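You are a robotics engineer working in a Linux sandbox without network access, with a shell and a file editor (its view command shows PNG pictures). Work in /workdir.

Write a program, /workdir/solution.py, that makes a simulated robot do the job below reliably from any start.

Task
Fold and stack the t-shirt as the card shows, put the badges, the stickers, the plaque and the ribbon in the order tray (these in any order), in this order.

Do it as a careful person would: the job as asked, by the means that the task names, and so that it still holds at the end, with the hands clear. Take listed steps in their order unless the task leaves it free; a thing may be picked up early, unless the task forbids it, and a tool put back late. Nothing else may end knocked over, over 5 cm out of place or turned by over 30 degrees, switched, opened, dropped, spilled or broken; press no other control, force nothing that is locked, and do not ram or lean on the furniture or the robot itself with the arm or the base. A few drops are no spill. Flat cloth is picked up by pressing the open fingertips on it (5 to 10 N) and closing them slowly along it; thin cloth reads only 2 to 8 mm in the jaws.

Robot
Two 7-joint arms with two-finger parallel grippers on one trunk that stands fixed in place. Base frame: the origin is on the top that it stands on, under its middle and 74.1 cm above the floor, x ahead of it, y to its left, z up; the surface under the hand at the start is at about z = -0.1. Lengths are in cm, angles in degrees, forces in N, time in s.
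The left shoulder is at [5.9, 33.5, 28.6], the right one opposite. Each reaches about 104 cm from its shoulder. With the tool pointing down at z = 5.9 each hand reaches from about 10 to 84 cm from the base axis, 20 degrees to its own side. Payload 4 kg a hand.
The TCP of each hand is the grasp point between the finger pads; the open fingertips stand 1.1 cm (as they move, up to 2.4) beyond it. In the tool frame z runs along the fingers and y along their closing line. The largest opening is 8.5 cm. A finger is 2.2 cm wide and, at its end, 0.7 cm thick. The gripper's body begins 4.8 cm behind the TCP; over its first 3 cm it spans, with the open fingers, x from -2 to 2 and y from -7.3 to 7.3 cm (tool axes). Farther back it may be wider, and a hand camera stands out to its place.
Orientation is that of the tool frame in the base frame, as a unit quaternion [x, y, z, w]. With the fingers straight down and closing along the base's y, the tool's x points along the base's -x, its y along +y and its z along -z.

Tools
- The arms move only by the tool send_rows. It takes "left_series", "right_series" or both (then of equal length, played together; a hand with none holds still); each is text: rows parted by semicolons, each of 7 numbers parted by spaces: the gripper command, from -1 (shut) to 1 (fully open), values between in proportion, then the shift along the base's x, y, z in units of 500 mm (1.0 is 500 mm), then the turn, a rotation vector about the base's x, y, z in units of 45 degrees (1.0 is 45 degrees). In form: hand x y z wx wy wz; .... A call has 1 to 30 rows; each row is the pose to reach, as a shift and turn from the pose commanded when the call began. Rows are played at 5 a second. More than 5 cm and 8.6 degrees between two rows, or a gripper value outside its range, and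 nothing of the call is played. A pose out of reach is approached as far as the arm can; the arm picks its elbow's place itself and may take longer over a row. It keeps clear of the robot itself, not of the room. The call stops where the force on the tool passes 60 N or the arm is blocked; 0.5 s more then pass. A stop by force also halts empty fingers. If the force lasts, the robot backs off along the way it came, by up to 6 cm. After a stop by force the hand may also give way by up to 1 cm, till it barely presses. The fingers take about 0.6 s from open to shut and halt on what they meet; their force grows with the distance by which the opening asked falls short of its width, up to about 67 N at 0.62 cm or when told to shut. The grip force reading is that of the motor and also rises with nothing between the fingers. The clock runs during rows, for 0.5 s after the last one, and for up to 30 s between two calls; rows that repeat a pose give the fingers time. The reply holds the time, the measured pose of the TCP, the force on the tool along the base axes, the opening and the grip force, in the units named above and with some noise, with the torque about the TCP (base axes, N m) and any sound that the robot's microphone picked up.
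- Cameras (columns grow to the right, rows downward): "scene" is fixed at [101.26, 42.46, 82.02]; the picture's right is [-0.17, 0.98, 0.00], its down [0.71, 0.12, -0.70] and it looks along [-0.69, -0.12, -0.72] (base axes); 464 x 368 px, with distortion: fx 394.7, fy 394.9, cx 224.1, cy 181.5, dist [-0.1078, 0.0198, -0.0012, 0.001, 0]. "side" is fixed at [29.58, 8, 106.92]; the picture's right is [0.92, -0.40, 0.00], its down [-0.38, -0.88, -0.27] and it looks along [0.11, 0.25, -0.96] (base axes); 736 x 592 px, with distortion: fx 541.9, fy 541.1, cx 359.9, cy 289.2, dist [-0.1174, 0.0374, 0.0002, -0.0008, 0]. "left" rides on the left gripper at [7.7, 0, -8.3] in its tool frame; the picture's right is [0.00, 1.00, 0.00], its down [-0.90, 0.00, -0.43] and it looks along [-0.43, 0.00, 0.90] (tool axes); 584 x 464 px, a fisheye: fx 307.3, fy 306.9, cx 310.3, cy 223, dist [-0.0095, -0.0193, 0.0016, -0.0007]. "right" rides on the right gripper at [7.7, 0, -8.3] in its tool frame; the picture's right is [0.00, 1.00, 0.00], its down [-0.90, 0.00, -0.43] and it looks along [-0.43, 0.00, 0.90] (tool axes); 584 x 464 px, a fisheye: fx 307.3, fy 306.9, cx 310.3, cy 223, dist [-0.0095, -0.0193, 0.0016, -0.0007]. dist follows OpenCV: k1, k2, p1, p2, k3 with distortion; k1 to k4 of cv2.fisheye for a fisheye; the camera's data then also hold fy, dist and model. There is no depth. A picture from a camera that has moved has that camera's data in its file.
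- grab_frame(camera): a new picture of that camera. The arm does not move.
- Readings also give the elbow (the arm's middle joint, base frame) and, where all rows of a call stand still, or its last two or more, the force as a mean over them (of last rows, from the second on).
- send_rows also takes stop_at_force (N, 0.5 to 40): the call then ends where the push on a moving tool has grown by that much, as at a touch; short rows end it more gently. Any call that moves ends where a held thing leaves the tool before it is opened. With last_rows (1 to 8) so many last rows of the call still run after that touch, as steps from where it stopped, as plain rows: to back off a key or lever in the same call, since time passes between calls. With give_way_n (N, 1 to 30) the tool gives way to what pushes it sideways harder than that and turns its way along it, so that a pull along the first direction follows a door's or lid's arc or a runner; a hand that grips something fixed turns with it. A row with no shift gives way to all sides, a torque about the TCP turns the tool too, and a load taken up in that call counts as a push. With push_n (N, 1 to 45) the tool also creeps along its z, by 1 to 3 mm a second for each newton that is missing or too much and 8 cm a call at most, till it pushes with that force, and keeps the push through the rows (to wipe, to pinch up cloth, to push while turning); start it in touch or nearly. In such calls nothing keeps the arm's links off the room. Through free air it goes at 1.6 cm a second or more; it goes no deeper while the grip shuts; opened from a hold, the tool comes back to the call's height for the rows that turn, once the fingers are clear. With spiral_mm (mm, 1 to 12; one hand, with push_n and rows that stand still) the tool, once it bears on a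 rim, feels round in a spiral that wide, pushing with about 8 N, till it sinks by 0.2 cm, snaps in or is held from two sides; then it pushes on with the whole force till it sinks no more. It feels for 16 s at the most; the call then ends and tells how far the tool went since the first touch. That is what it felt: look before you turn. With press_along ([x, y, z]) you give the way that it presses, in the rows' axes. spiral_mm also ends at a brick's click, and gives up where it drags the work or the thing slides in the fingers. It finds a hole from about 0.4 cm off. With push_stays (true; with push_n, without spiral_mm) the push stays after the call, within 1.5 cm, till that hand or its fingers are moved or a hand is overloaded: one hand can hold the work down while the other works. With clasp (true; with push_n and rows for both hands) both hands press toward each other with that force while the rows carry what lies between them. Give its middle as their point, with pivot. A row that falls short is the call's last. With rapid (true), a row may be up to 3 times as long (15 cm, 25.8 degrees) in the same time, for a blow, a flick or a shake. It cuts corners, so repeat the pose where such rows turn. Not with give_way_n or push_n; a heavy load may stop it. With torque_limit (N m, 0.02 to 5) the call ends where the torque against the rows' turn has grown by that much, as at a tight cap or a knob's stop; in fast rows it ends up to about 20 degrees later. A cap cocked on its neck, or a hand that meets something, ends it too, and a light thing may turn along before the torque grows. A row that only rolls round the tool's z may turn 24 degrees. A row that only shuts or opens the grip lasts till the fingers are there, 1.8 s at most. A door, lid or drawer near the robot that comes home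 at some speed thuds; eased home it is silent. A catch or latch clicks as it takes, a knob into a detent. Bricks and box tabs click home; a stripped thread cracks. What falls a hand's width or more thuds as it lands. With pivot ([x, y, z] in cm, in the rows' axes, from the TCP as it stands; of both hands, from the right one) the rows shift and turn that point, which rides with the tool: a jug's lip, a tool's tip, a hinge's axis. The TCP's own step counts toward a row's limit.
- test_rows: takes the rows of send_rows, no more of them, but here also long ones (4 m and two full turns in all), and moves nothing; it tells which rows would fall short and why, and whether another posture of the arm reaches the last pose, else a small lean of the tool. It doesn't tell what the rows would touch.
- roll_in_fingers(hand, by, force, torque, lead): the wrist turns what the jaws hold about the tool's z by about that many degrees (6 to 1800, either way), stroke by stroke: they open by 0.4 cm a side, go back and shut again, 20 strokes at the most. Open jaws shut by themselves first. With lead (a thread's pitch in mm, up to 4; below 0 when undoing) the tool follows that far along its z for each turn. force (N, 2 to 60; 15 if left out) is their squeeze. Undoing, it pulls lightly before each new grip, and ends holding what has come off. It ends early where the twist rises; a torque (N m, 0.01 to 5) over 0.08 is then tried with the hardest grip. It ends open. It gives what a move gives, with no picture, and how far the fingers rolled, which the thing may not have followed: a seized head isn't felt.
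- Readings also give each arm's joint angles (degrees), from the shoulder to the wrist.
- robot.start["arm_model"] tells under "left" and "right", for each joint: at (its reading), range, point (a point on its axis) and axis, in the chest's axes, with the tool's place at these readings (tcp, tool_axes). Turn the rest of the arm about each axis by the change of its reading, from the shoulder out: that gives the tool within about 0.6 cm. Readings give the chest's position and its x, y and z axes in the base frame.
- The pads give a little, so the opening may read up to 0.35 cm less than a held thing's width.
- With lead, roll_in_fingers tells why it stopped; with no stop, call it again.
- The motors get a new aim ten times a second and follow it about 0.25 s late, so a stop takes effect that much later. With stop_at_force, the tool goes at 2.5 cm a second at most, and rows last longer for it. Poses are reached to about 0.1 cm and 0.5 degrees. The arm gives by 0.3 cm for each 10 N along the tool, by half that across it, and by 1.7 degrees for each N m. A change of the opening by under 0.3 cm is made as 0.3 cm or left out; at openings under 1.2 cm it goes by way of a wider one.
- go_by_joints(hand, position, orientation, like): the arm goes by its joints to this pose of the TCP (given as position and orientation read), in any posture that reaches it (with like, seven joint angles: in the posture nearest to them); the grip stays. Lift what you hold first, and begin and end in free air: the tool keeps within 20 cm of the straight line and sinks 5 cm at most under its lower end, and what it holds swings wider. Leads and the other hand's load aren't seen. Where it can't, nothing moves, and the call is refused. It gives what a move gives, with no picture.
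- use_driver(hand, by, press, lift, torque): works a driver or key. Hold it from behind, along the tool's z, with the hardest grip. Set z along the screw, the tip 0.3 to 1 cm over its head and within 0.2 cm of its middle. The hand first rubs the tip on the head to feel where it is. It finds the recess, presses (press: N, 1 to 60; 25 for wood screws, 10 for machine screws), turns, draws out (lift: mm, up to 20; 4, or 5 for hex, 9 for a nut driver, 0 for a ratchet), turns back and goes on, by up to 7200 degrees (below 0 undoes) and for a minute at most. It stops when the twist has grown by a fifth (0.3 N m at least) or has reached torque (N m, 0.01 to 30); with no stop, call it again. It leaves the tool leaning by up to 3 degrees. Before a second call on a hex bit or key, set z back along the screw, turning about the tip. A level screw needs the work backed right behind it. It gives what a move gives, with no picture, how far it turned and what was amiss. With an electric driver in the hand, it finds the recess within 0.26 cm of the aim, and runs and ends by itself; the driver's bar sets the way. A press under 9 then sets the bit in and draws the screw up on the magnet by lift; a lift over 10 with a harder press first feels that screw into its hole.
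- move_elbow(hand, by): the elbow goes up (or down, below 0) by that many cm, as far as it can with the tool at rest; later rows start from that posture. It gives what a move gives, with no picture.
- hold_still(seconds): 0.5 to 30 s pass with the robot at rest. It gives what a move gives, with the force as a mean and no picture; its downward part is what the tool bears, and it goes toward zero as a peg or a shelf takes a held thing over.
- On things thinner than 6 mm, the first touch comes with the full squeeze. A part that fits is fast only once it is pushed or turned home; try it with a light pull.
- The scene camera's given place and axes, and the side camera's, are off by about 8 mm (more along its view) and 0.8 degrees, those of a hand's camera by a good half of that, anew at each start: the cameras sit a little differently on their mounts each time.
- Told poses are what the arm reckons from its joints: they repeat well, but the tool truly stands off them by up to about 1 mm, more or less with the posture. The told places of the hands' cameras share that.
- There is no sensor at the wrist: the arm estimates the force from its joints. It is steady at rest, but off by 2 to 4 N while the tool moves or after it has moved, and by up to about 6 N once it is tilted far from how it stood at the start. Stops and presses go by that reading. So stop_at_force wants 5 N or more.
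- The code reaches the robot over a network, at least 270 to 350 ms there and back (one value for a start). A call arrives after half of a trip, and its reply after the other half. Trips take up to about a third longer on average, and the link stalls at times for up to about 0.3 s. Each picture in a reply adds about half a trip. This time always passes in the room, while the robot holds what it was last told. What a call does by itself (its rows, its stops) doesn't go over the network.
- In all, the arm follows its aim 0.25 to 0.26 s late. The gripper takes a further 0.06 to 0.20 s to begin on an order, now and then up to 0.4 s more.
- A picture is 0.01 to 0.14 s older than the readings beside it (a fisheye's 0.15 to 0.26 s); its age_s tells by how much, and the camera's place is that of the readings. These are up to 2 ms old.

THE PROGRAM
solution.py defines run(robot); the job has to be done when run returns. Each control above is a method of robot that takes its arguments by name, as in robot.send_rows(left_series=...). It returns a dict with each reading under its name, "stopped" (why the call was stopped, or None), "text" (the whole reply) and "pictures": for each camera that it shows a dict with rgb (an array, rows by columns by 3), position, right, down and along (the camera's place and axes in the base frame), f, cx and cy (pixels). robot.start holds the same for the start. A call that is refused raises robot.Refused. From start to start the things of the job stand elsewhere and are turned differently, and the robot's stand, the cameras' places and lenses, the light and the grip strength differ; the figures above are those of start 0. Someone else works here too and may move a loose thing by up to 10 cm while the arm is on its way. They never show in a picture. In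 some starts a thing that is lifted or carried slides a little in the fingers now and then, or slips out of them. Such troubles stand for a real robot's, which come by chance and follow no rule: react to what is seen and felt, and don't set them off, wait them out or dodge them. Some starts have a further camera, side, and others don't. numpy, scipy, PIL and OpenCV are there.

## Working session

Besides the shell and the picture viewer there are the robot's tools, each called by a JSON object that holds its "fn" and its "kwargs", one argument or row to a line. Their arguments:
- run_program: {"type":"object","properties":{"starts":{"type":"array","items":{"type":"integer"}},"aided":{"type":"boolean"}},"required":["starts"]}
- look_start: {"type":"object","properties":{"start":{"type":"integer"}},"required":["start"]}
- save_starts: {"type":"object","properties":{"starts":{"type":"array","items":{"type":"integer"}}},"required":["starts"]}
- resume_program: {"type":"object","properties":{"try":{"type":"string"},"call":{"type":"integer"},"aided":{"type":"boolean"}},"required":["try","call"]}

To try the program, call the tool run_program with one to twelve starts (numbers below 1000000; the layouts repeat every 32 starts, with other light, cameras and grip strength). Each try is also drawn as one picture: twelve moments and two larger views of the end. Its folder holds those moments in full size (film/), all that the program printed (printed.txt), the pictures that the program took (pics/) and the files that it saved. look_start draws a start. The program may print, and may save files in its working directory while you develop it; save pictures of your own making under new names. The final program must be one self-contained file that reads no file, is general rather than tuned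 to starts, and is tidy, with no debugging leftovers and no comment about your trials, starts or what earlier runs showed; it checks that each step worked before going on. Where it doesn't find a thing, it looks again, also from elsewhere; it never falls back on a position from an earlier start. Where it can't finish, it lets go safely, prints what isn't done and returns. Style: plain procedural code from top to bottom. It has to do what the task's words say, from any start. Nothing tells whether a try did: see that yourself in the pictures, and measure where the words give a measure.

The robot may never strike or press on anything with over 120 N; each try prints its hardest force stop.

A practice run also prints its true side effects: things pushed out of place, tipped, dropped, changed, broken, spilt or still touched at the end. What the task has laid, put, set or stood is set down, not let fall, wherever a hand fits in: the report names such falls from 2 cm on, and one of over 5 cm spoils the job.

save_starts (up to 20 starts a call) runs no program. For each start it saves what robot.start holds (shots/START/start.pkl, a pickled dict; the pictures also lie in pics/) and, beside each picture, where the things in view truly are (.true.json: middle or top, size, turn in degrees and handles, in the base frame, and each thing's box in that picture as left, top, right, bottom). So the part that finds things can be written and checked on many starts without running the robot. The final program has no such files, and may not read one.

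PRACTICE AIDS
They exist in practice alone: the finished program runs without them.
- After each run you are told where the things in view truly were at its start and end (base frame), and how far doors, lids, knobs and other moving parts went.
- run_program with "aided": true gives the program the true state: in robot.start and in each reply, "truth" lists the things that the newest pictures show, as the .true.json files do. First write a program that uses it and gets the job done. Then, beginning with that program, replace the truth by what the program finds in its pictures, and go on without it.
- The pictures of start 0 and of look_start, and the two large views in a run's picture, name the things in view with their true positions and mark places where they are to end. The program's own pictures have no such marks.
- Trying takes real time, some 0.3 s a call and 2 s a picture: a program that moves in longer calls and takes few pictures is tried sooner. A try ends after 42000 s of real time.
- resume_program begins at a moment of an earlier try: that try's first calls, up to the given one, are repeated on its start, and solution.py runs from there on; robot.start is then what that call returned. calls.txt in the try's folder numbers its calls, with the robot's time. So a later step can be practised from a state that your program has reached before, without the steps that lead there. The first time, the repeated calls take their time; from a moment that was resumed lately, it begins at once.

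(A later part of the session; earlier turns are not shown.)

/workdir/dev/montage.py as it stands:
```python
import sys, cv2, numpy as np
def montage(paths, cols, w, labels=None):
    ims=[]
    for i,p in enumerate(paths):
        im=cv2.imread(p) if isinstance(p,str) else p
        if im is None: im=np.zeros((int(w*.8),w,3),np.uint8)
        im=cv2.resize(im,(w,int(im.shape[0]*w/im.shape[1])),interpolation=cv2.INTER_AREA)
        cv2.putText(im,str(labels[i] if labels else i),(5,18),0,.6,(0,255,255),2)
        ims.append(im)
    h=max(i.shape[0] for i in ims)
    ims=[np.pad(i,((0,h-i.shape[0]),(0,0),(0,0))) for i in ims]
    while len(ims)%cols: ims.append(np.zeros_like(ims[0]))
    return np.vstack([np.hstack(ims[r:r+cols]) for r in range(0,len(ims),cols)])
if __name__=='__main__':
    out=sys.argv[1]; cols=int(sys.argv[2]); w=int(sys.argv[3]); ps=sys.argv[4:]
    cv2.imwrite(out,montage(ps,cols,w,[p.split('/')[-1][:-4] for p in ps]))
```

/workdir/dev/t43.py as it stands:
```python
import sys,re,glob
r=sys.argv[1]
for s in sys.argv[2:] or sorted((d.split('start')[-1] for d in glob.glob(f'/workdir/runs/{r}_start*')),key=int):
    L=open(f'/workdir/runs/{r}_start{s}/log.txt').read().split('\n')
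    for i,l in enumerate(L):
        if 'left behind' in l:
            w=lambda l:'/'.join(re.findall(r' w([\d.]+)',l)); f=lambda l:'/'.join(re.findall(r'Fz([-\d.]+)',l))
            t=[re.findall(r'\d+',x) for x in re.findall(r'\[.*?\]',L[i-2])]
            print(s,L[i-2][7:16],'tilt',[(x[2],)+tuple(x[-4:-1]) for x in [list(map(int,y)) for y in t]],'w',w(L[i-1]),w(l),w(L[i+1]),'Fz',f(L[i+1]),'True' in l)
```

```bash
cd /workdir/dev && cat p1.py
```

```text
"""Folds the t-shirt, lays it on its pile and then puts the four small things into the order tray.

Lengths are in cm and angles in degrees, in the base frame. A pose is the 4 x 4 matrix of the tool's axes
at the point between the shut fingertips.
"""
import contextlib
import itertools

import cv2
import numpy as np
from scipy import ndimage, optimize
from scipy.spatial import cKDTree
from scipy.spatial.transform import Rotation

HANDS = ("left", "right")
UP = np.array([0.0, 0.0, 1.0])
TCP_TO_TIP = 2.4
FULLY_OPEN = 8.5
HOVER = 13.0

# Balls (x, y, z, radius) that cover a hand, in the tool's axes, and the radii of all balls of an arm.
HAND_BALLS = np.array([
    [0, 0, -2.8, 1.7], [0, 3.7, -7.5, 2.7], [0, -3.7, -7.5, 2.7], [0, 0, -12, 4.7], [0, 0, -17.5, 4.2],
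    [0, 0, -22.5, 4.2], [0, 0, -27.5, 4.3], [6.9, 0, -11.3, 2.8], [5.2, 2.2, -18, 3.0], [5.2, -2.2, -18, 3.0]])
RADII = np.r_[4.9, 4.9, 4.9, 4.9, 5.3, 5.3, 4.8, 4.6, 4.4, 4.3, 4.6, 4.6, HAND_BALLS[:, 3]]
MARGIN = 3.0
UNWORKABLE = 50  # the cost of a stroke in which an arm touches something
LIMIT_MARGINS = np.array([20, 12, 20, 8, 20, 8, 14])

arms = {}
now = {"joints": {}, "pose": {}, "opening": dict.fromkeys(HANDS, FULLY_OPEN)}
room = {}


class Trouble(Exception):
    """A step did not go as planned."""


def unit(v):
    return v / np.linalg.norm(v, axis=-1, keepdims=True)


def heading(v):
    return np.degrees(np.arctan2(v[..., 1], v[..., 0]))


def toward(angle):
    angle = np.radians(angle)
    return np.stack([np.cos(angle), np.sin(angle), 0 * angle], -1)


def wrap(angle):
    return (angle + 180) % 360 - 180


def other(hand):
    return "left" if hand == "right" else "right"


def right_of(direction):
    return np.cross(direction, UP)


def on_table(point, height=0.0):
    return point * [1, 1, 0] + UP * (room["table"] + height)


def pose_from(axes, place):
    return np.r_[np.c_[axes, place], [[0, 0, 0, 1]]]


# ---------------------------------------------------------------- the arms and what is in their way

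def spheres(centres, radius, margin=MARGIN):
    """Obstacles are rows of x, y, z, radius and the gap that an arm should keep from them."""
    centres = np.asarray(centres, float)
    sizes = [np.broadcast_to(size, centres.shape[:-1])[..., None] for size in (radius, margin)]
    return np.concatenate([centres] + sizes, -1)


def half_space(point, normal, margin=MARGIN):
    return spheres([point - 1e5 * normal], 1e5, margin)


def read_arms(start):
    chest, turn = np.array(start["chest position"]), np.array(start["chest axes"])
    fixed = [spheres([[0, 0, 1], [0, 0, 6], [-7, 0, 6]], [5.0, 4.4, 5.0], 2.0), spheres(np.linspace([-1, 0, 9], [-22, 0, 92], 22), 2.3)]
    for hand in HANDS:
        model = start["arm_model"][hand]
        points, axes = chest + model["point"] @ turn, unit(model["axis"] @ turn)
        twists = np.zeros((7, 4, 4))
        twists[:, :3, :3] = np.cross(np.eye(3), axes[:, None])
        twists[:, :3, 3] = np.cross(points, axes)
        tool_axes = Rotation.from_matrix((model["tool_axes"] @ turn).T).as_matrix()
        tip = chest + model["tcp"] @ turn + TCP_TO_TIP * tool_axes[:, 2]
        shoulder, elbow, wrist = points[1::2]
        balls = np.r_[shoulder + np.outer([0.37, 0.53, 0.68, 0.83], elbow - shoulder), elbow + np.outer([-2.3, 2.3], axes[3]),
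                      elbow + np.outer([0.22, 0.42, 0.62, 0.81], wrist - elbow), wrist + np.outer([-1.7, 1.7], axes[5]),
                      tip + HAND_BALLS[:, :3] @ tool_axes.T]
        foot = points[0] * [1, 1, 0]
        fixed += [spheres(foot + np.outer([2, 7, 12, 17, 22], UP), 4.9), spheres([foot + UP * shoulder[2]], 7.5)]
        arms[hand] = {"at": np.array(model["at"]), "range": np.array(model["range"]).T, "twists": twists, "foot": foot,
                      "sense": np.sign(axes[0, 2]), "tool": pose_from(tool_axes, tip), "balls": np.c_[balls, np.ones(len(balls))],
                      "links": np.r_[1, 2, 2, 2, 2, 2, 3, 3, 4, 4, 4, 4, [6] * len(HAND_BALLS)]}
    room.update(table=0.0, obstacles={"robot": np.concatenate(fixed)})


def forward(hand, joints):
    """Poses and ball centres for an array (..., 7) of joint angles."""
    arm = arms[hand]
    angles = np.radians(joints - arm["at"])[..., None, None]
    links = np.eye(4) + np.sin(angles) * arm["twists"] + (1 - np.cos(angles)) * (arm["twists"] @ arm["twists"])
    for k in range(1, 7):
        links[..., k, :, :] = links[..., k - 1, :, :] @ links[..., k, :, :]
    return links[..., 6, :, :] @ arm["tool"], np.einsum("...bij,bj->...bi", links[..., arm["links"], :3, :], arm["balls"])


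def nearest(balls, others=None, floor=0.0):
    """The obstacle that each ball comes nearest to: the room, the table raised by floor, or the other arm's balls."""
    around = np.concatenate(list(room["obstacles"].values()) + [half_space(on_table(UP, floor), UP, 1.0)])
    around = np.broadcast_to(around, balls.shape[:-2] + around.shape)
    if others is not None:
        around = np.concatenate([around, spheres(np.broadcast_to(others, balls.shape), RADII)], -2)
    centres = np.swapaxes(around[..., :3], -1, -2)
    distance = np.sqrt(np.abs((balls ** 2).sum(-1)[..., None] + (centres ** 2).sum(-2)[..., None, :] - 2 * balls @ centres))
    leeway = (distance - RADII[:, None] - around[..., None, :, 3]) / around[..., None, :, 4]
    return np.take_along_axis(around, leeway.argmin(-1)[..., None], -2)


def closeness(balls, near):
    """For each ball: 0 with the wished gap to its obstacle or more, 1 where they touch."""
    return np.maximum(1 - (np.linalg.norm(balls - near[..., :3], axis=-1) - RADII - near[..., 3]) / near[..., 4], 0)


def tightness(hand, joints, other_joints, floor=0.0):
    balls = forward(hand, joints)[1]
    return closeness(balls, nearest(balls, forward(other(hand), other_joints)[1], floor)).max(-1)


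# ---------------------------------------------------------------- planning strokes

def station(tip, closing, lean=0 * UP, twist=40, tilt=35, level=False):
    """A row of a track: the fingertips' place, the heading of the jaws' closing line, the way that the wrist should
    lean (a vector, in degrees), how many degrees each may easily be off, and whether the closing line must keep its slope."""
    return np.r_[tip, closing, lean[:2], 57 / twist, 57 / tilt, 30 * level]


def fill_in(tracks):
    """Adds stations to tracks of equal length until they lie close. Also returns the indices of the given ones."""
    tracks = np.array(tracks)
    change = np.diff(tracks, axis=1)
    steps = np.maximum(np.linalg.norm(change[..., :3], axis=-1) / 14, np.linalg.norm(change[..., 3:6], axis=-1) / 35)
    marks = np.r_[0, np.cumsum(np.floor(steps.max(0)) + 1)].astype(int)
    blend = np.array([np.interp(np.arange(marks[-1] + 1), marks, row) for row in np.eye(len(marks))])
    return blend.T @ tracks, marks


def halved(series):
    """Series (tries, stations, values) with a further station in the middle of each step."""
    doubled = np.repeat(series, 2, axis=1)
    return (doubled[:, 1:] + doubled[:, :-1]) / 2


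def wished_axes(track):
    """The tool's x and z axes that a track asks for."""
    flat = track.reshape(-1, track.shape[-1])
    lean = Rotation.from_rotvec(np.c_[-flat[:, 5], flat[:, 4], 0 * flat[:, 0]], degrees=True)
    return [lean.apply(axis).reshape(track.shape[:-1] + (3,)) for axis in (toward(flat[:, 3] + 90), -UP)]


def first_guesses(hand, track):
    """Pairs of a track, with the jaws either way round, and rough joint angles, for each winding of the wrist."""
    reach = (track[:, :3] - arms[hand]["foot"]) * [1, 1, 0]
    far = np.interp(np.linalg.norm(reach, axis=1), [55, 75], [0, 1])
    reach[:, 0] += far * np.maximum(40 - reach[:, 0], 0)  # a long reach passes in front of the other arm
    bearing = np.degrees(np.unwrap(np.radians(heading(reach))))
    guesses = []
    for half_turns in range(-5, 6):
        turned = track + 180 * half_turns * np.eye(9)[3]
        roll = turned[:, 3] + 90 - bearing
        if abs(roll.max() + roll.min()) / 2 < 165:
            joints = [0, 25, 0, 95, 0, 55, 0] + np.outer(far, [0, 35, 0, -50, 0, 0, 0])
            joints[:, [0, 6]] = arms[hand]["sense"] * np.c_[bearing, roll]
            guesses.append((turned, joints))
    return guesses


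def improve(hand, track, joints, others, stride):
    """One Gauss-Newton step on joint angles (tries, stations, 7). Returns them and each try's cost before the step.
    From station to station the joints change as little as they can, because that is how the arm follows rows."""
    nudged = joints + 0.01 * np.eye(8, 7, -1)[:, None, None]
    poses, balls = forward(hand, nudged)
    poses = poses[..., :3, :]
    x, z = wished_axes(track)
    low, high = arms[hand]["range"]
    misfit = np.concatenate([
        4 * (poses[..., 3] - track[..., :3]), (poses[..., 0] - x) * track[..., 6:7], (poses[..., 2] - z) * track[..., 7:8],
        (poses[..., 2, 1:2] - np.cross(z, x)[..., 2:]) * track[..., 8:], 5 * closeness(balls, nearest(balls[0], others)) ** 1.5,
        5 * np.maximum(1 - np.minimum(nudged - low, high - nudged) / LIMIT_MARGINS, 0) ** 1.5,
        nudged[..., [2, 4]] / 120, np.maximum(1 - nudged[..., [3, 5]] / [35, 15], 0) * [3, 1]], -1)
    slopes = np.moveaxis(misfit[1:] - misfit[0], 0, -2) / 0.01
    motion = np.moveaxis((poses[1:] - poses[0]) * [30, 30, 30, 1], 0, 2).reshape(joints.shape + (12,))
    swivel = np.linalg.eigh(motion @ np.swapaxes(motion, -1, -2))[1][..., 0]
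    swivel = unit(swivel[:, 1:] + swivel[:, :-1] * np.sign((swivel[:, 1:] * swivel[:, :-1]).sum(-1))[..., None])
    springs = np.eye(7) / 70 ** 2 + swivel[..., None] * swivel[..., None, :] / np.clip(stride / 3, 0.4, 2) ** 2
    tries, count = joints.shape[:2]
    steps, chain = np.diff(joints, axis=1), np.diff(np.eye(count), axis=0)
    pulls = (springs @ steps[..., None])[..., 0]
    stiffness = np.einsum("kmn,tkij->tminj", chain[:, :, None] * chain[:, None], springs, optimize=True)
    for k in range(count):
        stiffness[:, k, :, k] += slopes[:, k] @ np.swapaxes(slopes[:, k], -1, -2) + np.eye(7) * 0.02 / stride
    gradient = (slopes @ misfit[0][..., None])[..., 0] + chain.T @ pulls
    change = np.linalg.solve(stiffness.reshape(tries, 7 * count, -1), gradient.reshape(tries, -1, 1)).reshape(joints.shape)
    cost = (misfit[0] ** 2).sum(-1)
    cost[:, 1:] += (pulls * steps).sum(-1)
    return joints - change / np.maximum(np.abs(change).max(-1, keepdims=True) / stride, 1), cost.max(1)


def plan(tracks, hands=HANDS, finely=True):
    """Plans a stroke along one track, or along two at once, with whichever hands suit best.
    Returns its cost and, for each hand, which track it takes, its joint angles and its poses."""
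    tracks, marks = fill_in(tracks)
    alone = {}
    for hand in hands:
        guesses = [(k,) + guess for k, track in enumerate(tracks) for guess in first_guesses(hand, track)]
        index, turned, joints = (np.array(column) for column in zip(*guesses))
        upright = forward(other(hand), np.zeros(7))[1]
        for stride in np.geomspace(12, 5, 14):
            joints, cost = improve(hand, turned, joints, upright, stride)
        alone[hand] = [(hand,) + option for option in zip(cost, index, turned, joints)]
    if len(tracks) == 1:
        teams = [(option,) for hand in hands for option in alone[hand]]
        extra = [np.abs(team[0][4][0] - now["joints"][team[0][0]]).max() / 400 for team in teams]
    else:
        teams = [(a, b) for a in alone["left"] for b in alone["right"] if a[2] != b[2]]
        extra = [4 * (tightness("left", a[4], b[4]) ** 2).mean() for a, b in teams]
    order = np.argsort([sum(option[1] for option in team) + more for team, more in zip(teams, extra)])
    teams = [teams[k] for k in order[:3 if len(tracks) == 2 else 1]]
    members = {options[0][0]: options for options in zip(*teams)}
    turned, joints = ({h: np.array([option[k] for option in members[h]]) for h in members} for k in (3, 4))
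    if finely:
        turned, joints, marks = {h: halved(turned[h]) for h in members}, {h: halved(joints[h]) for h in members}, 2 * marks
    cost = {}
    for stride in np.geomspace(12, 0.5, 8 * len(tracks)):
        for h in members:
            others = forward(other(h), joints[other(h)])[1] if len(tracks) == 2 else None
            joints[h], cost[h] = improve(h, turned[h], joints[h], others, stride)
    if finely:
        passing = {h: forward(h, halved(halved(joints[h])))[1] for h in members}
        for h, balls in passing.items():
            tight = closeness(balls, nearest(balls, passing.get(other(h)))).max((1, 2))
            cost[h] = np.maximum(cost[h], UNWORKABLE * tight ** 5)
    best = np.argmin(sum(cost.values()))
    stroke = {"cost": max(c[best] for c in cost.values()), "marks": marks, "index": {}, "joints": {}, "poses": {}}
    for h in members:
        poses = forward(h, joints[h][best])[0]
        poses[:, :3, 3] = turned[h][best, :, :3]
        stroke["index"][h], stroke["joints"][h], stroke["poses"][h] = int(members[h][best][2]), joints[h][best], poses
    return stroke


# ---------------------------------------------------------------- moving

def measured_pose(hand):
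    axes = Rotation.from_quat(now["reply"][hand + "_orientation"]).as_matrix()
    return pose_from(axes, now["reply"][hand + "_position"] + TCP_TO_TIP * axes[:, 2])


def turn_between(a, b):
    return Rotation.from_matrix(b[..., :3, :3] @ a[:3, :3].T).as_rotvec(degrees=True)


def part_way(a, b, share):
    axes = Rotation.from_rotvec(share * turn_between(a, b), degrees=True).as_matrix() @ a[:3, :3]
    return pose_from(axes, a[:3, 3] + share * (b - a)[:3, 3])


def shifted(pose, by):
    return pose_from(pose[:3, :3], pose[:3, 3] + by)


def take_in(reply, aims):
    """Notes a reply and the poses that are now commanded. Returns whether the hands reached their aims."""
    now["reply"] = reply
    arrived = not reply.get("stopped")
    for hand in HANDS:
        now["joints"][hand] = np.array(reply[hand + "_joint angles"], float)
        pose = measured_pose(hand)
        aim = aims.get(hand, now["pose"].get(hand, pose))
        off = max(np.linalg.norm(pose[:3, 3] - aim[:3, 3]), np.linalg.norm(turn_between(pose, aim)) / 3)
        now["pose"][hand] = aim if off < 0.9 and not reply.get("stopped") else pose
        arrived = arrived and off < 2
    return arrived


def move(robot, ways, pace=4.6, **options):
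    """Takes one or both hands through equally long lists of (pose, opening), at most pace cm a row."""
    tcp = lambda poses: poses[..., :3, 3] - TCP_TO_TIP * poses[..., :3, 2]
    rows = {h: [(now["pose"][h], now["opening"][h])] for h in ways}
    legs = list(zip(*ways.values()))
    for ends, most in zip(legs, np.broadcast_to(pace, len(legs))):
        starts = [rows[h][-1] for h in ways]
        steps = 1 + int(max(max(np.linalg.norm(tcp(b[0]) - tcp(a[0])) / most, np.linalg.norm(turn_between(a[0], b[0])) / 7.9)
                            for a, b in zip(starts, ends)))
        for h, (a, was), (b, opening) in zip(ways, starts, ends):
            rows[h] += [(part_way(a, b, share), was + share * (opening - was)) for share in np.arange(1, steps + 1) / steps]
    for first in range(1, len(rows[next(iter(ways))]), 30):
        series, aims = {}, {}
        for h in ways:
            poses, openings = (np.array(column) for column in zip(*rows[h][first:first + 30]))
            table = np.c_[np.clip(2 * openings / FULLY_OPEN - 1, -1, 1), (tcp(poses) - tcp(now["pose"][h])) / 50,
                          turn_between(now["pose"][h], poses) / 45]
            series[h + "_series"] = ";".join(" ".join(f"{value:.5f}" for value in row) for row in table)
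            aims[h], now["opening"][h] = poses[-1], openings[-1]
        if not take_in(robot.send_rows(**series, **options), aims):
            if now["reply"]["stopped"] and "stop_at_force" in options:
                return
            raise Trouble(now["reply"]["stopped"] or "an arm fell short of its aim")


def move_past(robot, ways, pace):
    """Like move, but a step that the arms cannot quite reach is left out, unless it is the last."""
    while True:
        try:
            return move(robot, ways, pace)
        except Trouble:
            gaps = sum(np.array([np.linalg.norm((pose - now["pose"][h])[:3, 3]) for pose, _ in way]) for h, way in ways.items())
            ways = {h: way[np.argmin(gaps) + 1:] for h, way in ways.items()}
            if now["reply"]["stopped"] or not any(ways.values()):
                raise


def find_route(hand, start, goal, other_joints):
    """Corners of a free way through the joint angles, well above the table; None where none is found.
    Two trees of free ways grow from both ends toward the same random aims until they meet."""
    along = lambda a, b: tightness(hand, np.linspace(a, b, 30), other_joints, HOVER - 1.5)
    direct = along(start, goal)
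    if direct[-1] > 0.95:
        return None
    if direct.max() < max(direct[0] + 0.1, direct[-1] + 0.1, 0.3):
        return [goal]
    dice, (low, high) = np.random.default_rng(0), arms[hand]["range"]
    trees = [[([end], max(tight + 0.1, 0.3))] for end, tight in ((start, direct[0]), (goal, direct[-1]))]
    for spread in np.linspace(0.5, 2, 120):
        shares = (dice.uniform(-0.5, 1.5, (10, 1)) + 0.4 * dice.normal(size=(10, 7))).clip(0, 1)
        stray = spread * dice.normal(size=(10, 7)) * dice.uniform(size=(10, 1)) * [30, 25, 15, 25, 15, 25, 30]
        aims, arrived = np.clip(start + shares * (goal - start) + stray, low + 12, high - 12), [{}, {}]
        for tree, ways in zip(trees, arrived):
            tips = np.array([way[-1] for way, _ in tree])
            nearby = np.linalg.norm((tips[:, None] - aims) * [4, 4, 3, 3, 2, 2, 1], axis=-1).argmin(0)
            for k, tight in enumerate(along(tips[nearby], aims).T):
                way, allowed = tree[nearby[k]]
                free = np.argmax(np.r_[tight, np.inf] > allowed)
                if free == len(tight):
                    ways[k] = way + [aims[k]]
                    tree.append((ways[k], np.clip(tight[-1] + 0.1, 0.3, allowed)))
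                elif free > 3:
                    tree.append((way + [way[-1] + (aims[k] - way[-1]) * 0.7 * free / len(tight)], allowed))
        routes = [way + arrived[1][k][-2::-1] for k, way in arrived[0].items() if k in arrived[1]]
        if routes:
            route = min(routes, key=lambda way: np.abs(np.diff(way, axis=0)).max(1).sum())
            for k in range(len(route) - 2, 0, -1):
                if along(route[k - 1], route[k + 1]).max() < 0.3:
                    del route[k]
            return route[1:]
    return None


def go(robot, hand, joints, splits=2):
    """Takes an arm straight through its joint angles. Where the robot declines that: in halves, and at last by rows."""
    pose = forward(hand, joints)[0]
    try:
        reply = robot.go_by_joints(hand=hand, position=(pose[:3, 3] - TCP_TO_TIP * pose[:3, 2]).tolist(),
                                   orientation=Rotation.from_matrix(pose[:3, :3]).as_quat().tolist(), like=joints.tolist())
    except robot.Refused:
        if splits:
            for part in ((now["joints"][hand] + joints) / 2, joints):
                go(robot, hand, part, splits - 1)
        else:
            move(robot, {hand: [(step, now["opening"][hand]) for step in forward(hand, np.linspace(now["joints"][hand], joints, 5))[0][1:]]})
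        return
    if not take_in(reply, {hand: pose}):
        raise Trouble(reply["stopped"] or "an arm fell short of its aim")


def parking(hand, busy, away_from):
    """Joint angles at which an arm is clear of the other arm's (busy) and out of the view down on a place."""
    here = now["joints"][hand]
    bent = [(-12, 128, 64), (5, 112, 63), (-8, 100, 88), (22, 92, 66), (-25, 100, 100)]
    options = np.array([here] + [[turn, a, 0, b, 0, c, roll] for turn in range(-130, 131, 13) for a, b, c in bent
                                 for roll in (np.clip(here[6], -120, 120), 0)])
    balls, others = forward(hand, options)[1], forward(other(hand), busy)[1]
    apart = (np.linalg.norm(balls[:, :, None] - others.reshape(-1, 3), axis=-1) - RADII[:, None] - np.tile(RADII, len(busy))).min((1, 2))
    tight = closeness(balls, nearest(balls, None, HOVER - 1.5) * [1, 1, 1, 1, 2]).max(1)
    over = np.linalg.norm((balls - away_from)[:, 10:, :2], axis=-1).min(1)
    passing = forward(hand, np.linspace(here, options, 6))[1]
    barred = closeness(passing, nearest(passing)).max((0, 2))
    cost = 100 * tight ** 2 + 2 * barred ** 2 + 5 * np.maximum(8 - apart, 0) + np.maximum(32 - over, 0) + np.abs(options - here).max(1) / 20
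    return options[np.argmin(cost)]


def travel(robot, goals):
    """Takes empty hands through free air to their goals (joint angles), one after the other."""
    goals = [(h, joints) for h, joints in goals.items() if np.abs(joints - now["joints"][h]).max() > 0.5]
    orders = list(itertools.permutations(goals))
    if len(goals) == 2:
        orders += [(None,) + order for order in orders]
    for order in orders:
        at, legs = dict(now["joints"]), []
        for step in order:
            if step is None:
                first, goal = order[1]
                step = other(first), parking(other(first), np.linspace(at[first], goal, 6), forward(first, goal)[0][:3, 3])
            route = find_route(step[0], at[step[0]], step[1], at[other(step[0])])
            if route is None:
                break
            at[step[0]] = step[1]
            legs += [(step[0], corner) for corner in route]
        else:
            for hand, corner in legs:
                go(robot, hand, corner)
            return
    raise Trouble("there is no free way for the arms")


def get_ready(robot, stroke, keep_in_view=None):
    """Brings the hands to where a stroke begins; a hand that has no part in it moves out of the way."""
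    if stroke["cost"] > UNWORKABLE:
        raise Trouble("the arms cannot reach there")
    goals = {h: joints[0] for h, joints in stroke["joints"].items()}
    if len(goals) == 1:
        (hand, joints), = stroke["joints"].items()
        place = stroke["poses"][hand][0, :3, 3] if keep_in_view is None else keep_in_view
        goals = {other(hand): parking(other(hand), joints, place), **goals}
    travel(robot, goals)
```

```bash
cd /workdir/dev && export OMP_NUM_THREADS=1; python3 ev.py 026 | cut -c1-260; cp a.png b.png; python3 km.py 026 170 -9 hem,pull,again,end; ls -la a.png b.png; cat km.py | head -20
```

```text
34 corners (1.2,-9.1) (0.1,7.9) (20.9,8.4) (21.9,-7.4) neck (19.0,1.6) hem (20.8,-0.9) (16.8,4.4) top 7.0 | pile (-0.2,-6.8) (-0.4,7.1) (19.7,9.7) (19.9,-8.9) 4.1
37 corners (0.9,-9.6) (0.4,8.1) (20.0,9.0) (20.4,-9.1) neck (21.2,0.7) hem (19.6,-2.6) (19.6,1.7) top 6.8 | pile (-0.2,-7.0) (-0.7,6.9) (19.4,9.6) (19.9,-8.9) 4.1
38 corners (0.1,-8.9) (0.5,9.7) (20.2,8.6) (19.2,-9.4) neck (20.8,-0.1) hem (19.8,-3.8) (20.1,3.2) top 7.0 | pile (-0.4,-6.8) (-0.6,7.1) (19.6,9.5) (19.9,-9.0) 4.0
44 corners (1.6,-10.3) (0.6,8.0) (20.4,8.5) (21.0,-8.5) neck (21.8,0.2) hem (18.2,-2.7) (15.9,5.1) top 6.6 | pile (-0.4,-6.6) (-0.4,7.3) (19.7,9.6) (19.8,-9.0) 4.1
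47 corners (0.4,8.7) (19.2,9.2) (19.8,-9.2) (0.5,-9.8) neck (20.6,0.0) hem (19.3,-3.0) (19.6,3.0) top 6.9 | pile (-0.2,-6.4) (-0.1,7.4) (20.0,9.5) (19.9,-9.0) 4.1
50 corners (4.7,-9.8) (3.8,8.8) (23.0,8.5) (23.5,-8.4) neck (23.4,-0.4) hem (23.5,-3.0) (22.6,2.5) top 7.0 | pile (-0.3,-7.0) (-0.6,6.9) (19.5,9.5) (19.9,-9.0) 4.1
51 corners (-0.7,8.0) (20.6,8.1) (21.4,-9.2) (0.5,-10.2) neck (19.3,1.0) hem (20.9,-3.9) (19.5,1.6) top 6.8 | pile (-0.5,-6.4) (-0.5,7.5) (19.7,9.6) (19.6,-8.9) 4.1
56 corners (0.8,-9.5) (0.9,8.6) (22.0,7.0) (21.1,-9.4) neck (19.9,0.9) hem (20.5,-1.6) (21.1,1.5) top 6.7 | pile (-0.3,-6.7) (-0.5,7.2) (19.7,9.6) (19.9,-8.9) 4.1
59 corners (-0.2,-9.0) (0.6,9.8) (19.9,9.1) (19.7,-10.0) neck (20.7,-0.3) hem (19.3,-4.1) (19.3,3.0) top 6.5 | pile (-0.4,-6.3) (-0.4,7.5) (19.8,9.8) (19.8,-8.8) 4.1
427 corners (-0.5,8.1) (19.2,9.2) (21.2,-7.5) (1.1,-9.0) neck (20.8,0.7) hem (19.5,-2.9) (19.1,2.8) top 6.8 | pile (-0.4,-6.6) (-0.5,7.3) (19.6,9.5) (19.7,-8.9) 4.0
-rw-r--r-- 1 agent agent 2123069 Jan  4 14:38 a.png
-rw-r--r-- 1 agent agent 2006789 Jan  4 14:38 b.png
import sys,glob,cv2,numpy as np
from montage import montage
# km.py run width cols pattern starts...
r,w,cols,pat=sys.argv[1],int(sys.argv[2]),int(sys.argv[3]),sys.argv[4]; ims=[];L=[]
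SS=sys.argv[5:] or sorted((d.split('start')[-1] for d in glob.glob(f'/workdir/runs/{r}_start*')),key=int)
for s in SS:
    fs=sorted(f for p in pat.split(',') for f in glob.glob(f'/workdir/runs/{r}_start{s}/k*{p}*.png'))
    if cols<0: fs=(fs+['x']*20)[:-cols]
    for f in fs: ims.append(cv2.imread(f) if f!='x' else np.zeros((10,10,3),'uint8')); L.append(s+' '+f.split('/')[-1][1:-4])
cv2.imwrite('a.png',montage(ims,abs(cols),w,L))
```

```bash
cd /workdir; cut -c1-200 runs/026_start36/log.txt | tail -22; echo; cut -c1-200 runs/026_start57/log.txt
```

```text
[589s t=203.5] pinched l: [15.6 11.2  1.2] Fz0.0 w0.24 g42.0 r: [  2.9 -14.2   1.3] Fz0.5 w0.21 g42.3 
     go right 2 by 94 in 5.7 s, off 10.5
[800s t=246.6] lay2 [43.3 39.7] l: [21.1 29.4 41.6] Fz2.0 w8.5 g0.1 r: [22.5 -6.4 41.8] Fz0.1 w8.5 g0.1 
    truth {'centre': [22.6, -5.1, 0.3], 'corners': [[1.6, -21.5, 0.3], [29.5, -31.4, 0.0], [43.9, 2.6, 0.9], [10.4, 14.1, 0.9]], 'top_z': 2.7, 'own_corners': [[29.5, -31.4, 0.0], [1.6, -21.5, 0.3], [9
     go right 2 by 57 in 3.9 s, off 7.4
stroke cost 2.2 1.6 [1. 0. 0. 0. 0. 1. 1. 1. 2. 1.] [ 1.  9. 12. 10. 14. 19. 23. 24. 28. 17.]
[838s t=264.0] pinched l: [41.5 -1.   1. ] Fz0.4 w0.24 g42.4 r: [ 28.3 -28.8   1.3] Fz-0.7 w0.28 g41.5 
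     go right 2 by 48 in 3.1 s, off 20.6
[946s t=291.3] side [43.4 29.7] l: [21.  29.4 41.6] Fz1.0 w8.5 g0.0 r: [21.7 -5.8 37.9] Fz-1.0 w8.5 g0.0 
    truth {'centre': [20.5, -4.4, 0.4], 'corners': [[1.7, -21.4, 0.5], [22.2, -29.2, 0.5], [37.1, 9.4, 0.1], [10.7, 14.0, 0.9]], 'top_z': 2.9, 'own_corners': [[17.9, -26.9, 0.9], [1.7, -21.4, 0.5], [9
stroke cost 1.8 1.6 [ 7.  8.  9.  9.  9.  9. 10. 11. 14. 13.] [4. 3. 3. 2. 3. 6. 5. 4. 5. 7.]
[986s t=312.6] pinched l: [  4.  -19.9   1.1] Fz0.2 w0.24 g41.9 r: [9.2 8.3 1.1] Fz-0.8 w0.38 g6.4 
     go right 2 by 71 in 4.6 s, off 10.1
[1077s t=345.9] side [43.4 19. ] l: [21.  29.4 41.6] Fz0.4 w8.5 g0.1 r: [17.2 -4.3 37.8] Fz0.0 w8.5 g0.0 
    truth {'centre': [22.7, -5.2, 0.5], 'corners': [[7.6, -22.8, 0.5], [22.2, -29.3, 0.5], [37.1, 9.4, 0.1], [20.2, 15.2, 0.9]], 'top_z': 3.1, 'own_corners': [[18.0, -27.0, 0.9], [12.1, -24.4, 1.8], [
stroke cost 15.8  [35. 23. 16.  8.  9.  8. 10. 11. 13.  8.] [ 9. 21. 19. 10.  8. 10. 11. 11. 16. 11.]
[1124s t=385.6] pinched l: [  9.7 -22.4   1.2] Fz0.5 w0.21 g41.6 r: [ 22.4 -26.9   1.3] Fz-0.4 w0.0 g31.4 
[1144s t=387.8] TROUBLE an arm fell short of its aim l: [  8.9 -24.6   2.2] Fz0.7 w1.99 g0.1 r: [ 21.3 -29.7   2.8] Fz-0.9 w1.99 g0.1 
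[ 96.   46.1   3.1  92.1  18.8  32.8 112.2] [-12.1  30.9 -17.6 140.1   6.3  28.8 155. ] ["(row 5: the arm would meet the robot's body; short by 0.9 cm and 0.0 degrees)"]
move < wrapped < carry_cloth < work_cloth < fold_hem < run
Stopped: an arm fell short of its aim
Not done: folding the t-shirt, stacking it neatly, filling the order tray

VAR (0, 3.2, 4.1, 0.9)
[43s t=42.7] feel_table l: [31.8  5.5 -0.5] Fz0.8 w0.0 g55.9 r: [ 30.  -52.7  36. ] Fz0.2 w8.51 g0.1 stopped in row 20 (left hand): the force on the tool changed by as muc
pile [ -4.1 -52.8  -0.5] 0 [9.2 0. ]
[525s t=59.2] TROUBLE there is no room to lay out the shirt l: [32.   5.4 16. ] Fz0.5 w8.51 g0.1 r: [  6.9 -52.4  24.4] Fz0.6 w8.51 g0.0 
[  48.9   17.9    2.8  110.    -1.    51.9 -135.8] [-109.   -14.2  -13.3  125.4   -5.6   68.1  -68.2] []
best_place < wrapped < folding_place < lay_out < run
Stopped: there is no room to lay out the shirt
Not done: folding the t-shirt, stacking it neatly, filling the order tray
```

View /workdir/dev/a.png

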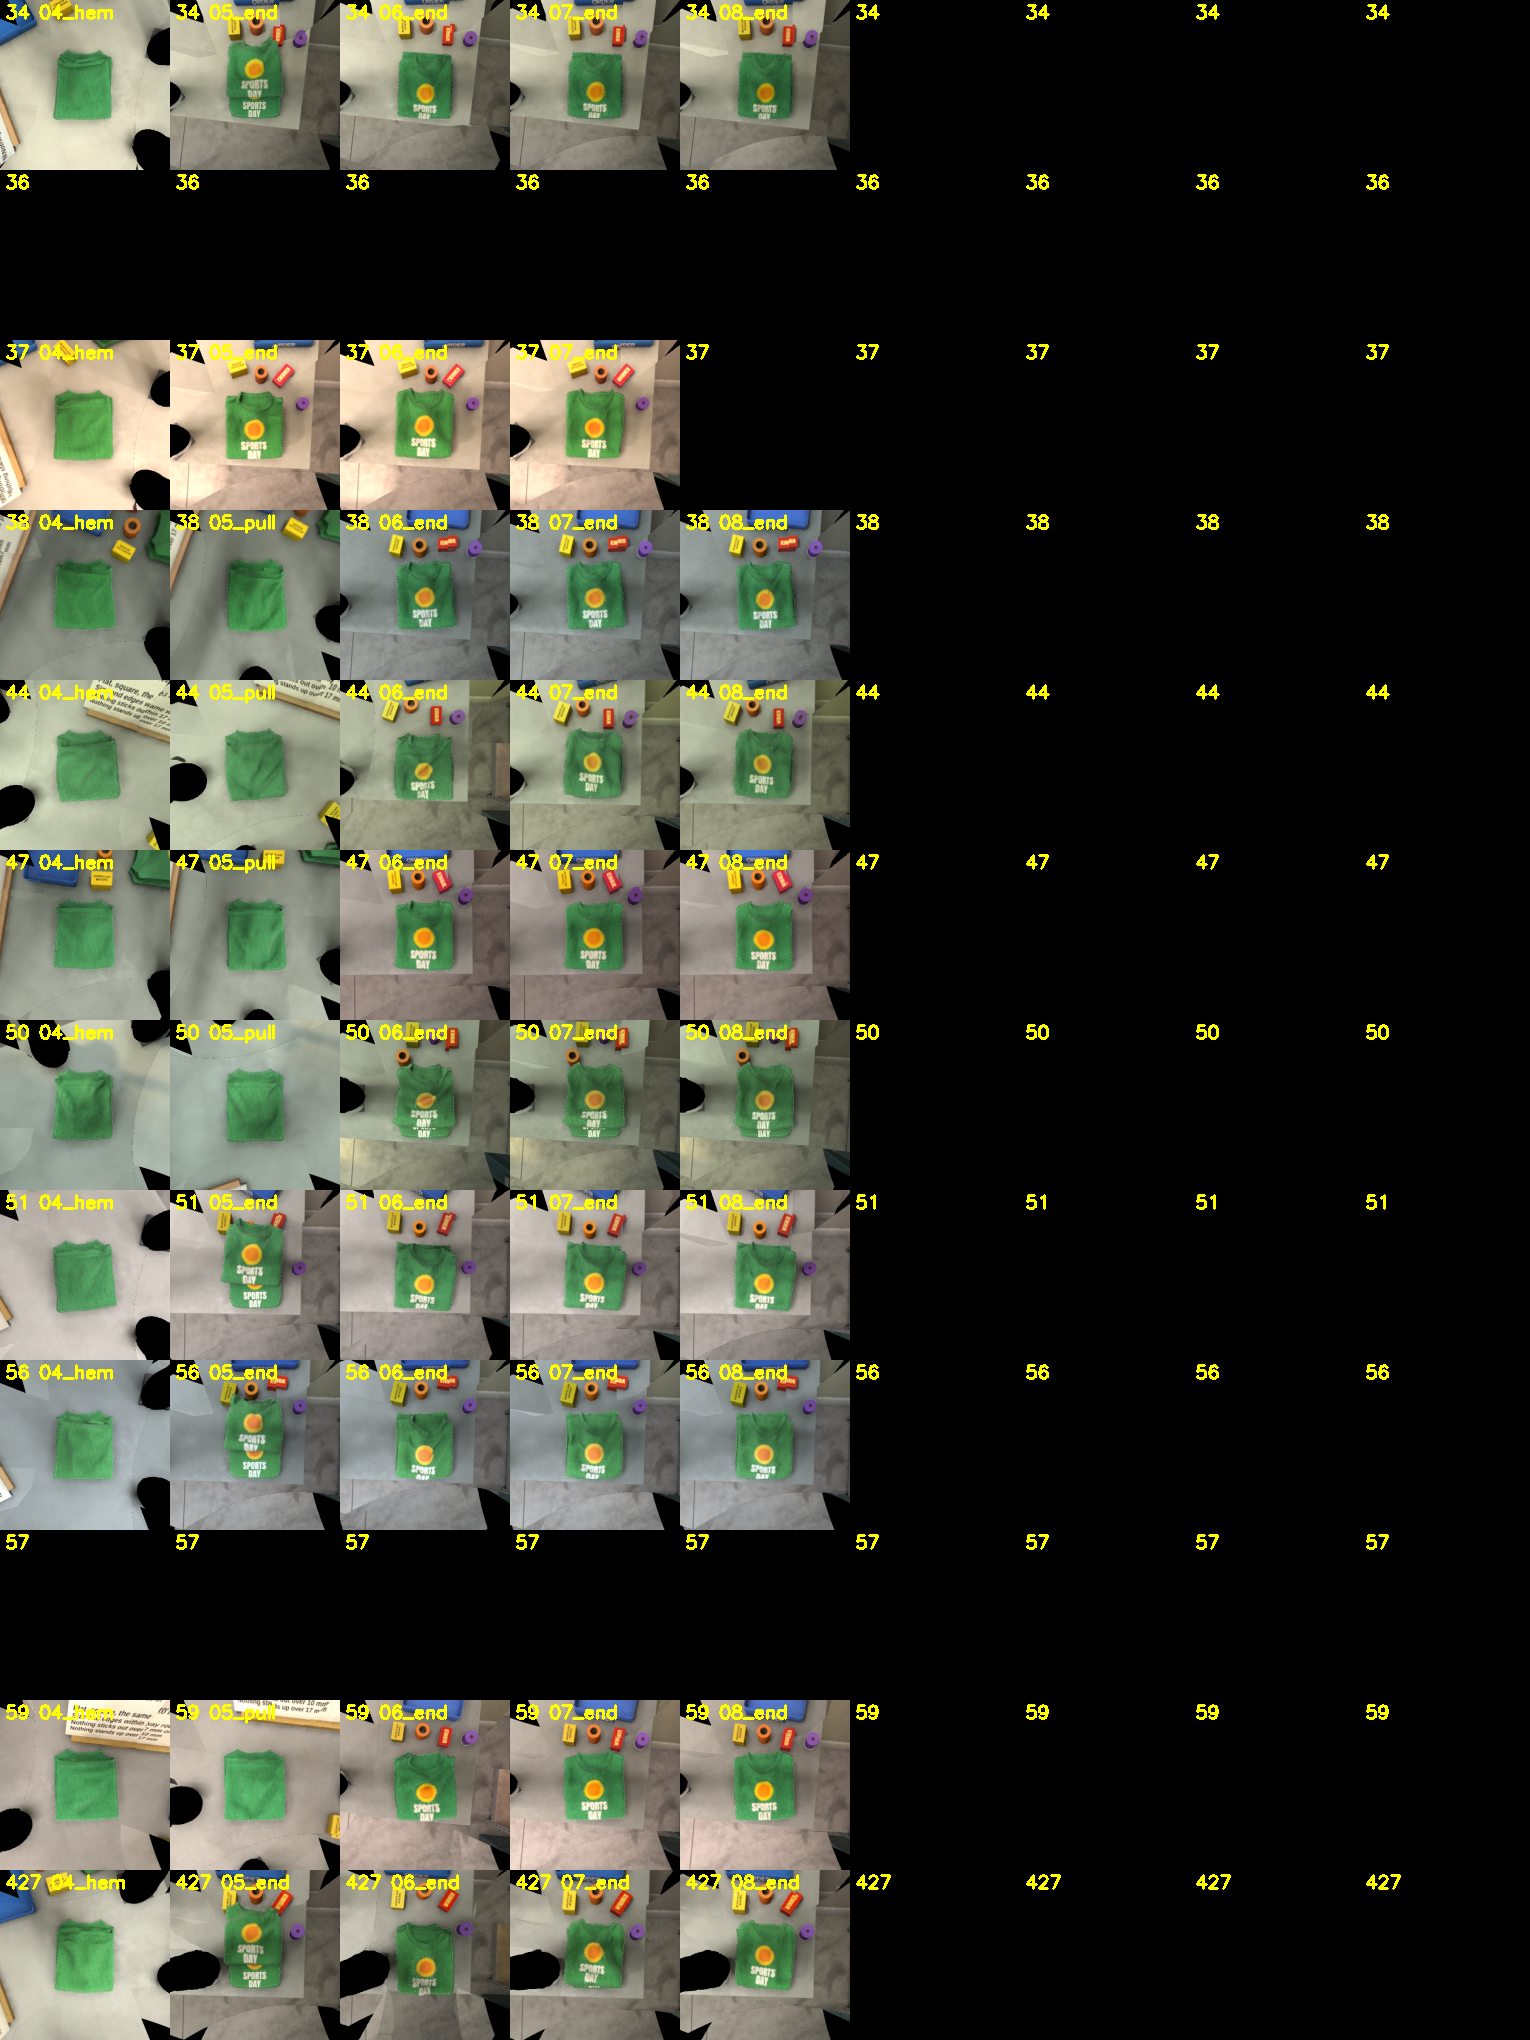

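View /workdir/dev/b.png

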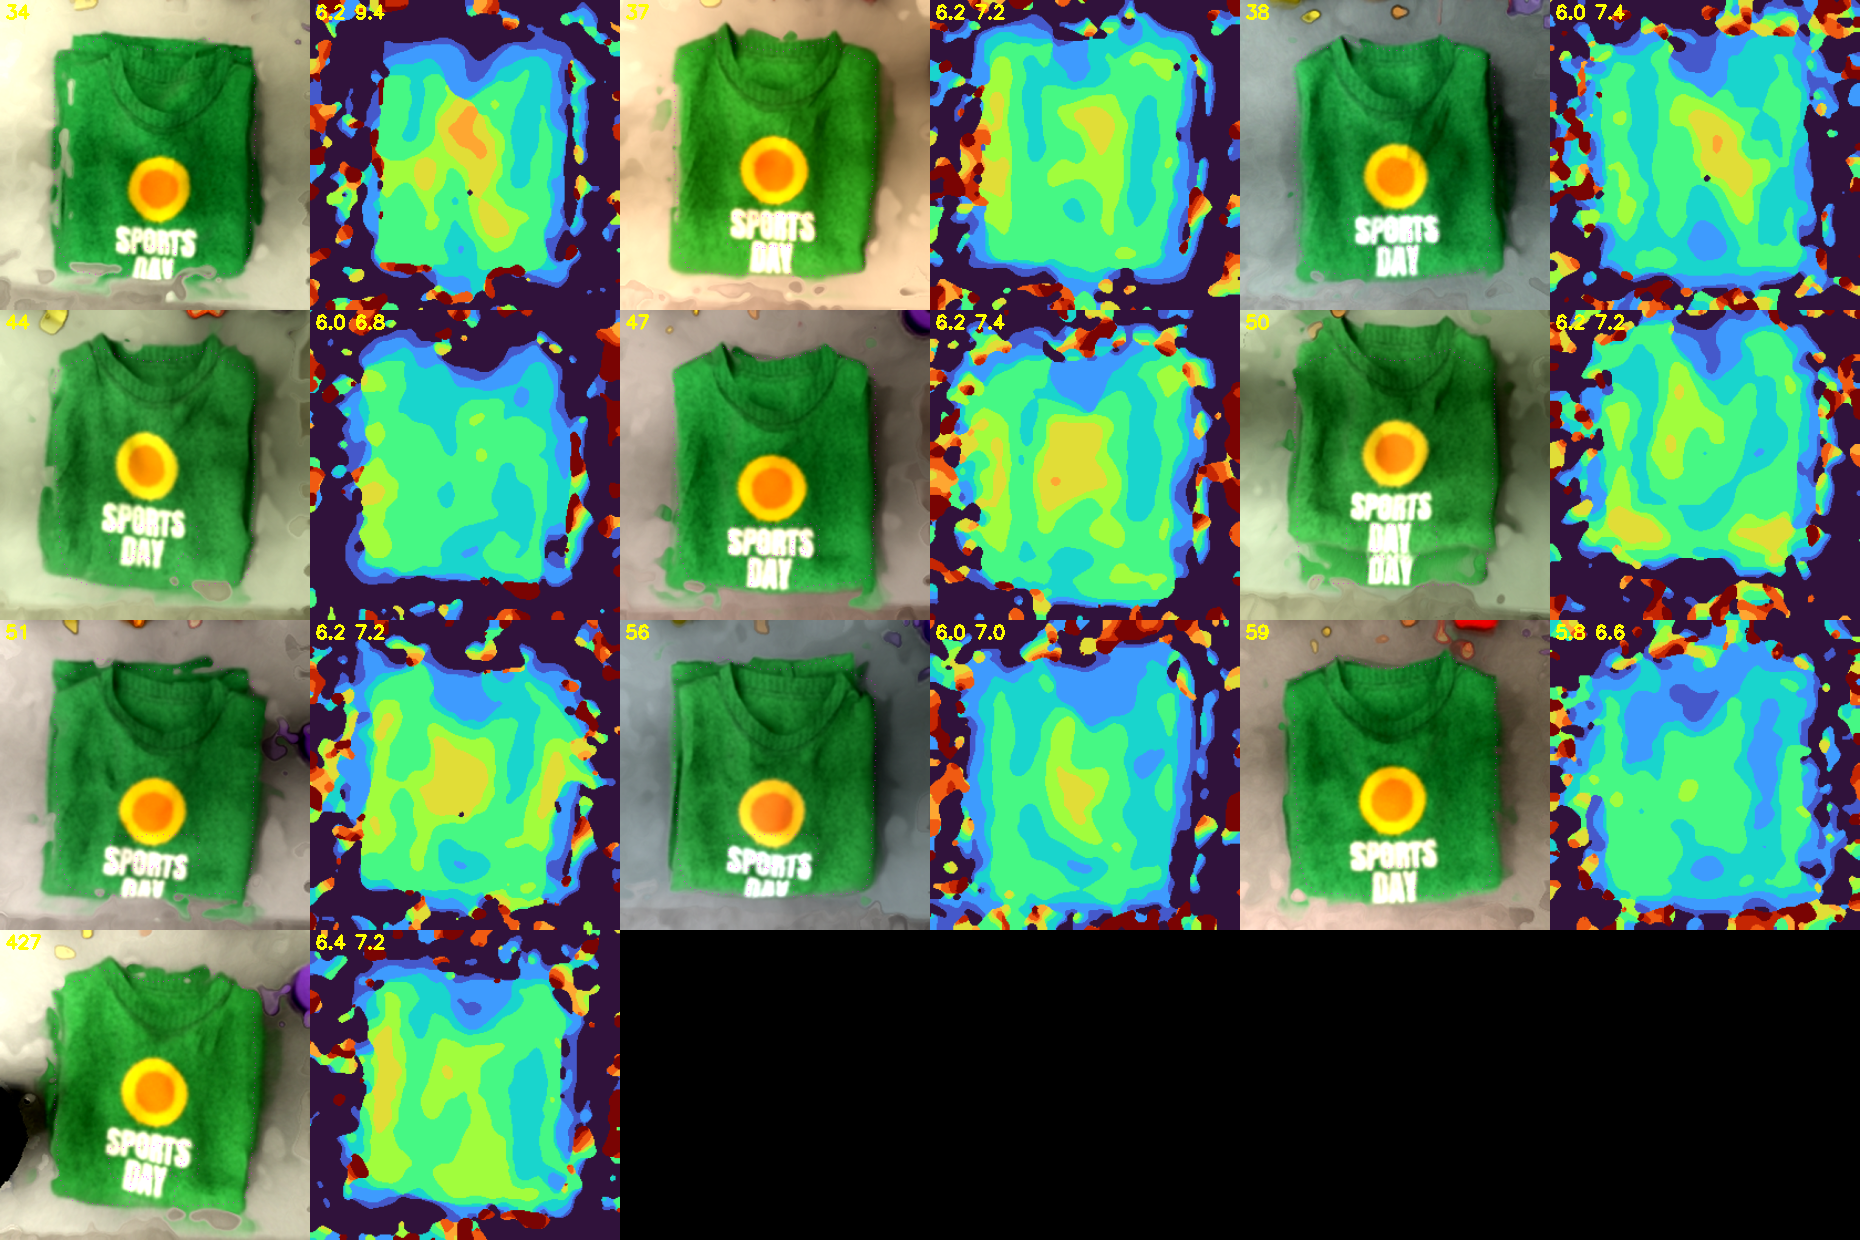

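```bash
cd /workdir; for s in 34 37 38 44 47 50 51 56 59 427; do echo -n "$s: "; grep -E '^pile' runs/026_start$s/log.txt | awk '{printf "%s | ", $0}'; grep '   off' runs/026_start$s/log.txt | grep -v go | tr -d '\n'; echo " $(tail -1 runs/026_start$s/log.txt | cut -c1-40)"; done; cd dev; export OMP_NUM_THREADS=1; python3 t43.py 026 | cut -c1-220
```

```text
34: pile [ 24.7 -62.3  -0.4] 0 [ 9.3 -0.1] |    off [5.8 0.2]   off [-1.4  0.6]   off [-1.1  0.5]   off [-1.3  0.5] The t-shirt is on its pile and the four 
37: pile [ 23.3 -58.3  -0.3] 0 [ 9.1 -0.1] |    off [-0.3  0.1]   off [ 1. -0.]   off [0.5 0.1] The t-shirt is on its pile and the four 
38: pile [ 24.9 -63.3  -0.2] 0 [ 9.2 -0.2] |    off [0.2 0.3]   off [0.  0.2]   off [-0.1  0.3] The t-shirt is on its pile and the four 
44: pile [ 26.6 -58.9  -0.1] 0 [ 9.2 -0.1] |    off [-0.1 -0.9]   off [ 2.  -0.6]   off [ 1.7 -0.6] The t-shirt is on its pile and the four 
47: pile [ 35.8 -61.2  -0.2] 0 [9.3 0. ] |    off [ 0.1 -0.2]   off [-0.1 -0.4]   off [-0.4 -0.3] The t-shirt is on its pile and the four 
50: pile [ -8.2 -61.3  -0.4] 3 [ 9.2 -0.2] |    off [-3.2 -0.1]   off [2.9 0.2]   off [2.9 0.2] Not done: stacking it neatly
51: pile [ 36.3 -70.2  -0.8] 0 [ 9.2 -0.1] |    off [ 7.2 -0.6]   off [-1.6  0.1]   off [-1.4  0.1]   off [-1.5 -0.2] The t-shirt is on its pile and the four 
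56: pile [ 32.9 -67.7  -0.9] 0 [ 9.3 -0.1] |    off [ 7.7 -0.4]   off [-1.9 -0. ]   off [-1.6 -0. ]   off [-1.7 -0.1] The t-shirt is on its pile and the four 
59: pile [ 27.8 -62.3  -0.7] 0 [ 9.4 -0.1] |    off [-0.6  0.1]   off [-0.6 -0.1]   off [-0.6 -0.1] The t-shirt is on its pile and the four 
427: pile [  2.3 -52.   -0. ] 7 [ 9.2 -0.2] |    off [ 7.9 -0.6]   off [-1.7 -0.2]   off [ 1.9 -0.1]   off [1.1 0.1] The t-shirt is on its pile and the four 
34 cost 1.0  tilt [(18, 39, 40, 37), (18, 43, 44, 40)] w 0.59/0.76 0.59/0.73 8.51/8.51 Fz 0.0/-2.8 False
37 cost 1.0  tilt [(18, 38, 37, 35), (18, 43, 45, 40)] w 0.78/0.87 0.78/0.84 8.53/8.53 Fz -0.3/-0.3 False
38 cost 1.6  tilt [(18, 42, 41, 39), (18, 45, 48, 42)] w 0.64/0.75 0.6/0.72 8.52/8.48 Fz -1.3/0.6 False
44 cost 2.2  tilt [(19, 57, 53, 49), (20, 39, 43, 39)] w 0.67/0.67 0.67/0.67 8.53/8.53 Fz 1.9/0.4 False
47 cost 3.8  tilt [(18, 43, 43, 41), (18, 44, 44, 39)] w 0.72/0.79 0.72/0.76 8.47/8.52 Fz -1.0/-0.5 False
50 cost 7.3  tilt [(18, 48, 47, 43), (18, 41, 44, 42)] w 0.68/0.68 0.68/0.68  Fz  False
51 cost 3.3  tilt [(18, 49, 48, 45), (18, 43, 45, 40)] w 0.69/0.76 0.69/0.76 8.48/8.53 Fz -1.4/-1.0 False
56 cost 2.3  tilt [(18, 44, 43, 40), (18, 44, 46, 41)] w 0.65/0.61 0.65/0.61 8.51/8.51 Fz -0.1/-0.6 False
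59 cost 2.6  tilt [(19, 54, 47, 48), (20, 40, 46, 39)] w 0.72/0.75 0.72/0.75 8.53/8.53 Fz -0.6/0.3 False
427 cost 6.6  tilt [(17, 39, 38, 35), (24, 46, 47, 45)] w 0.78/0.71 0.78/0.71 8.53/8.53 Fz 0.3/-2.0 False
```

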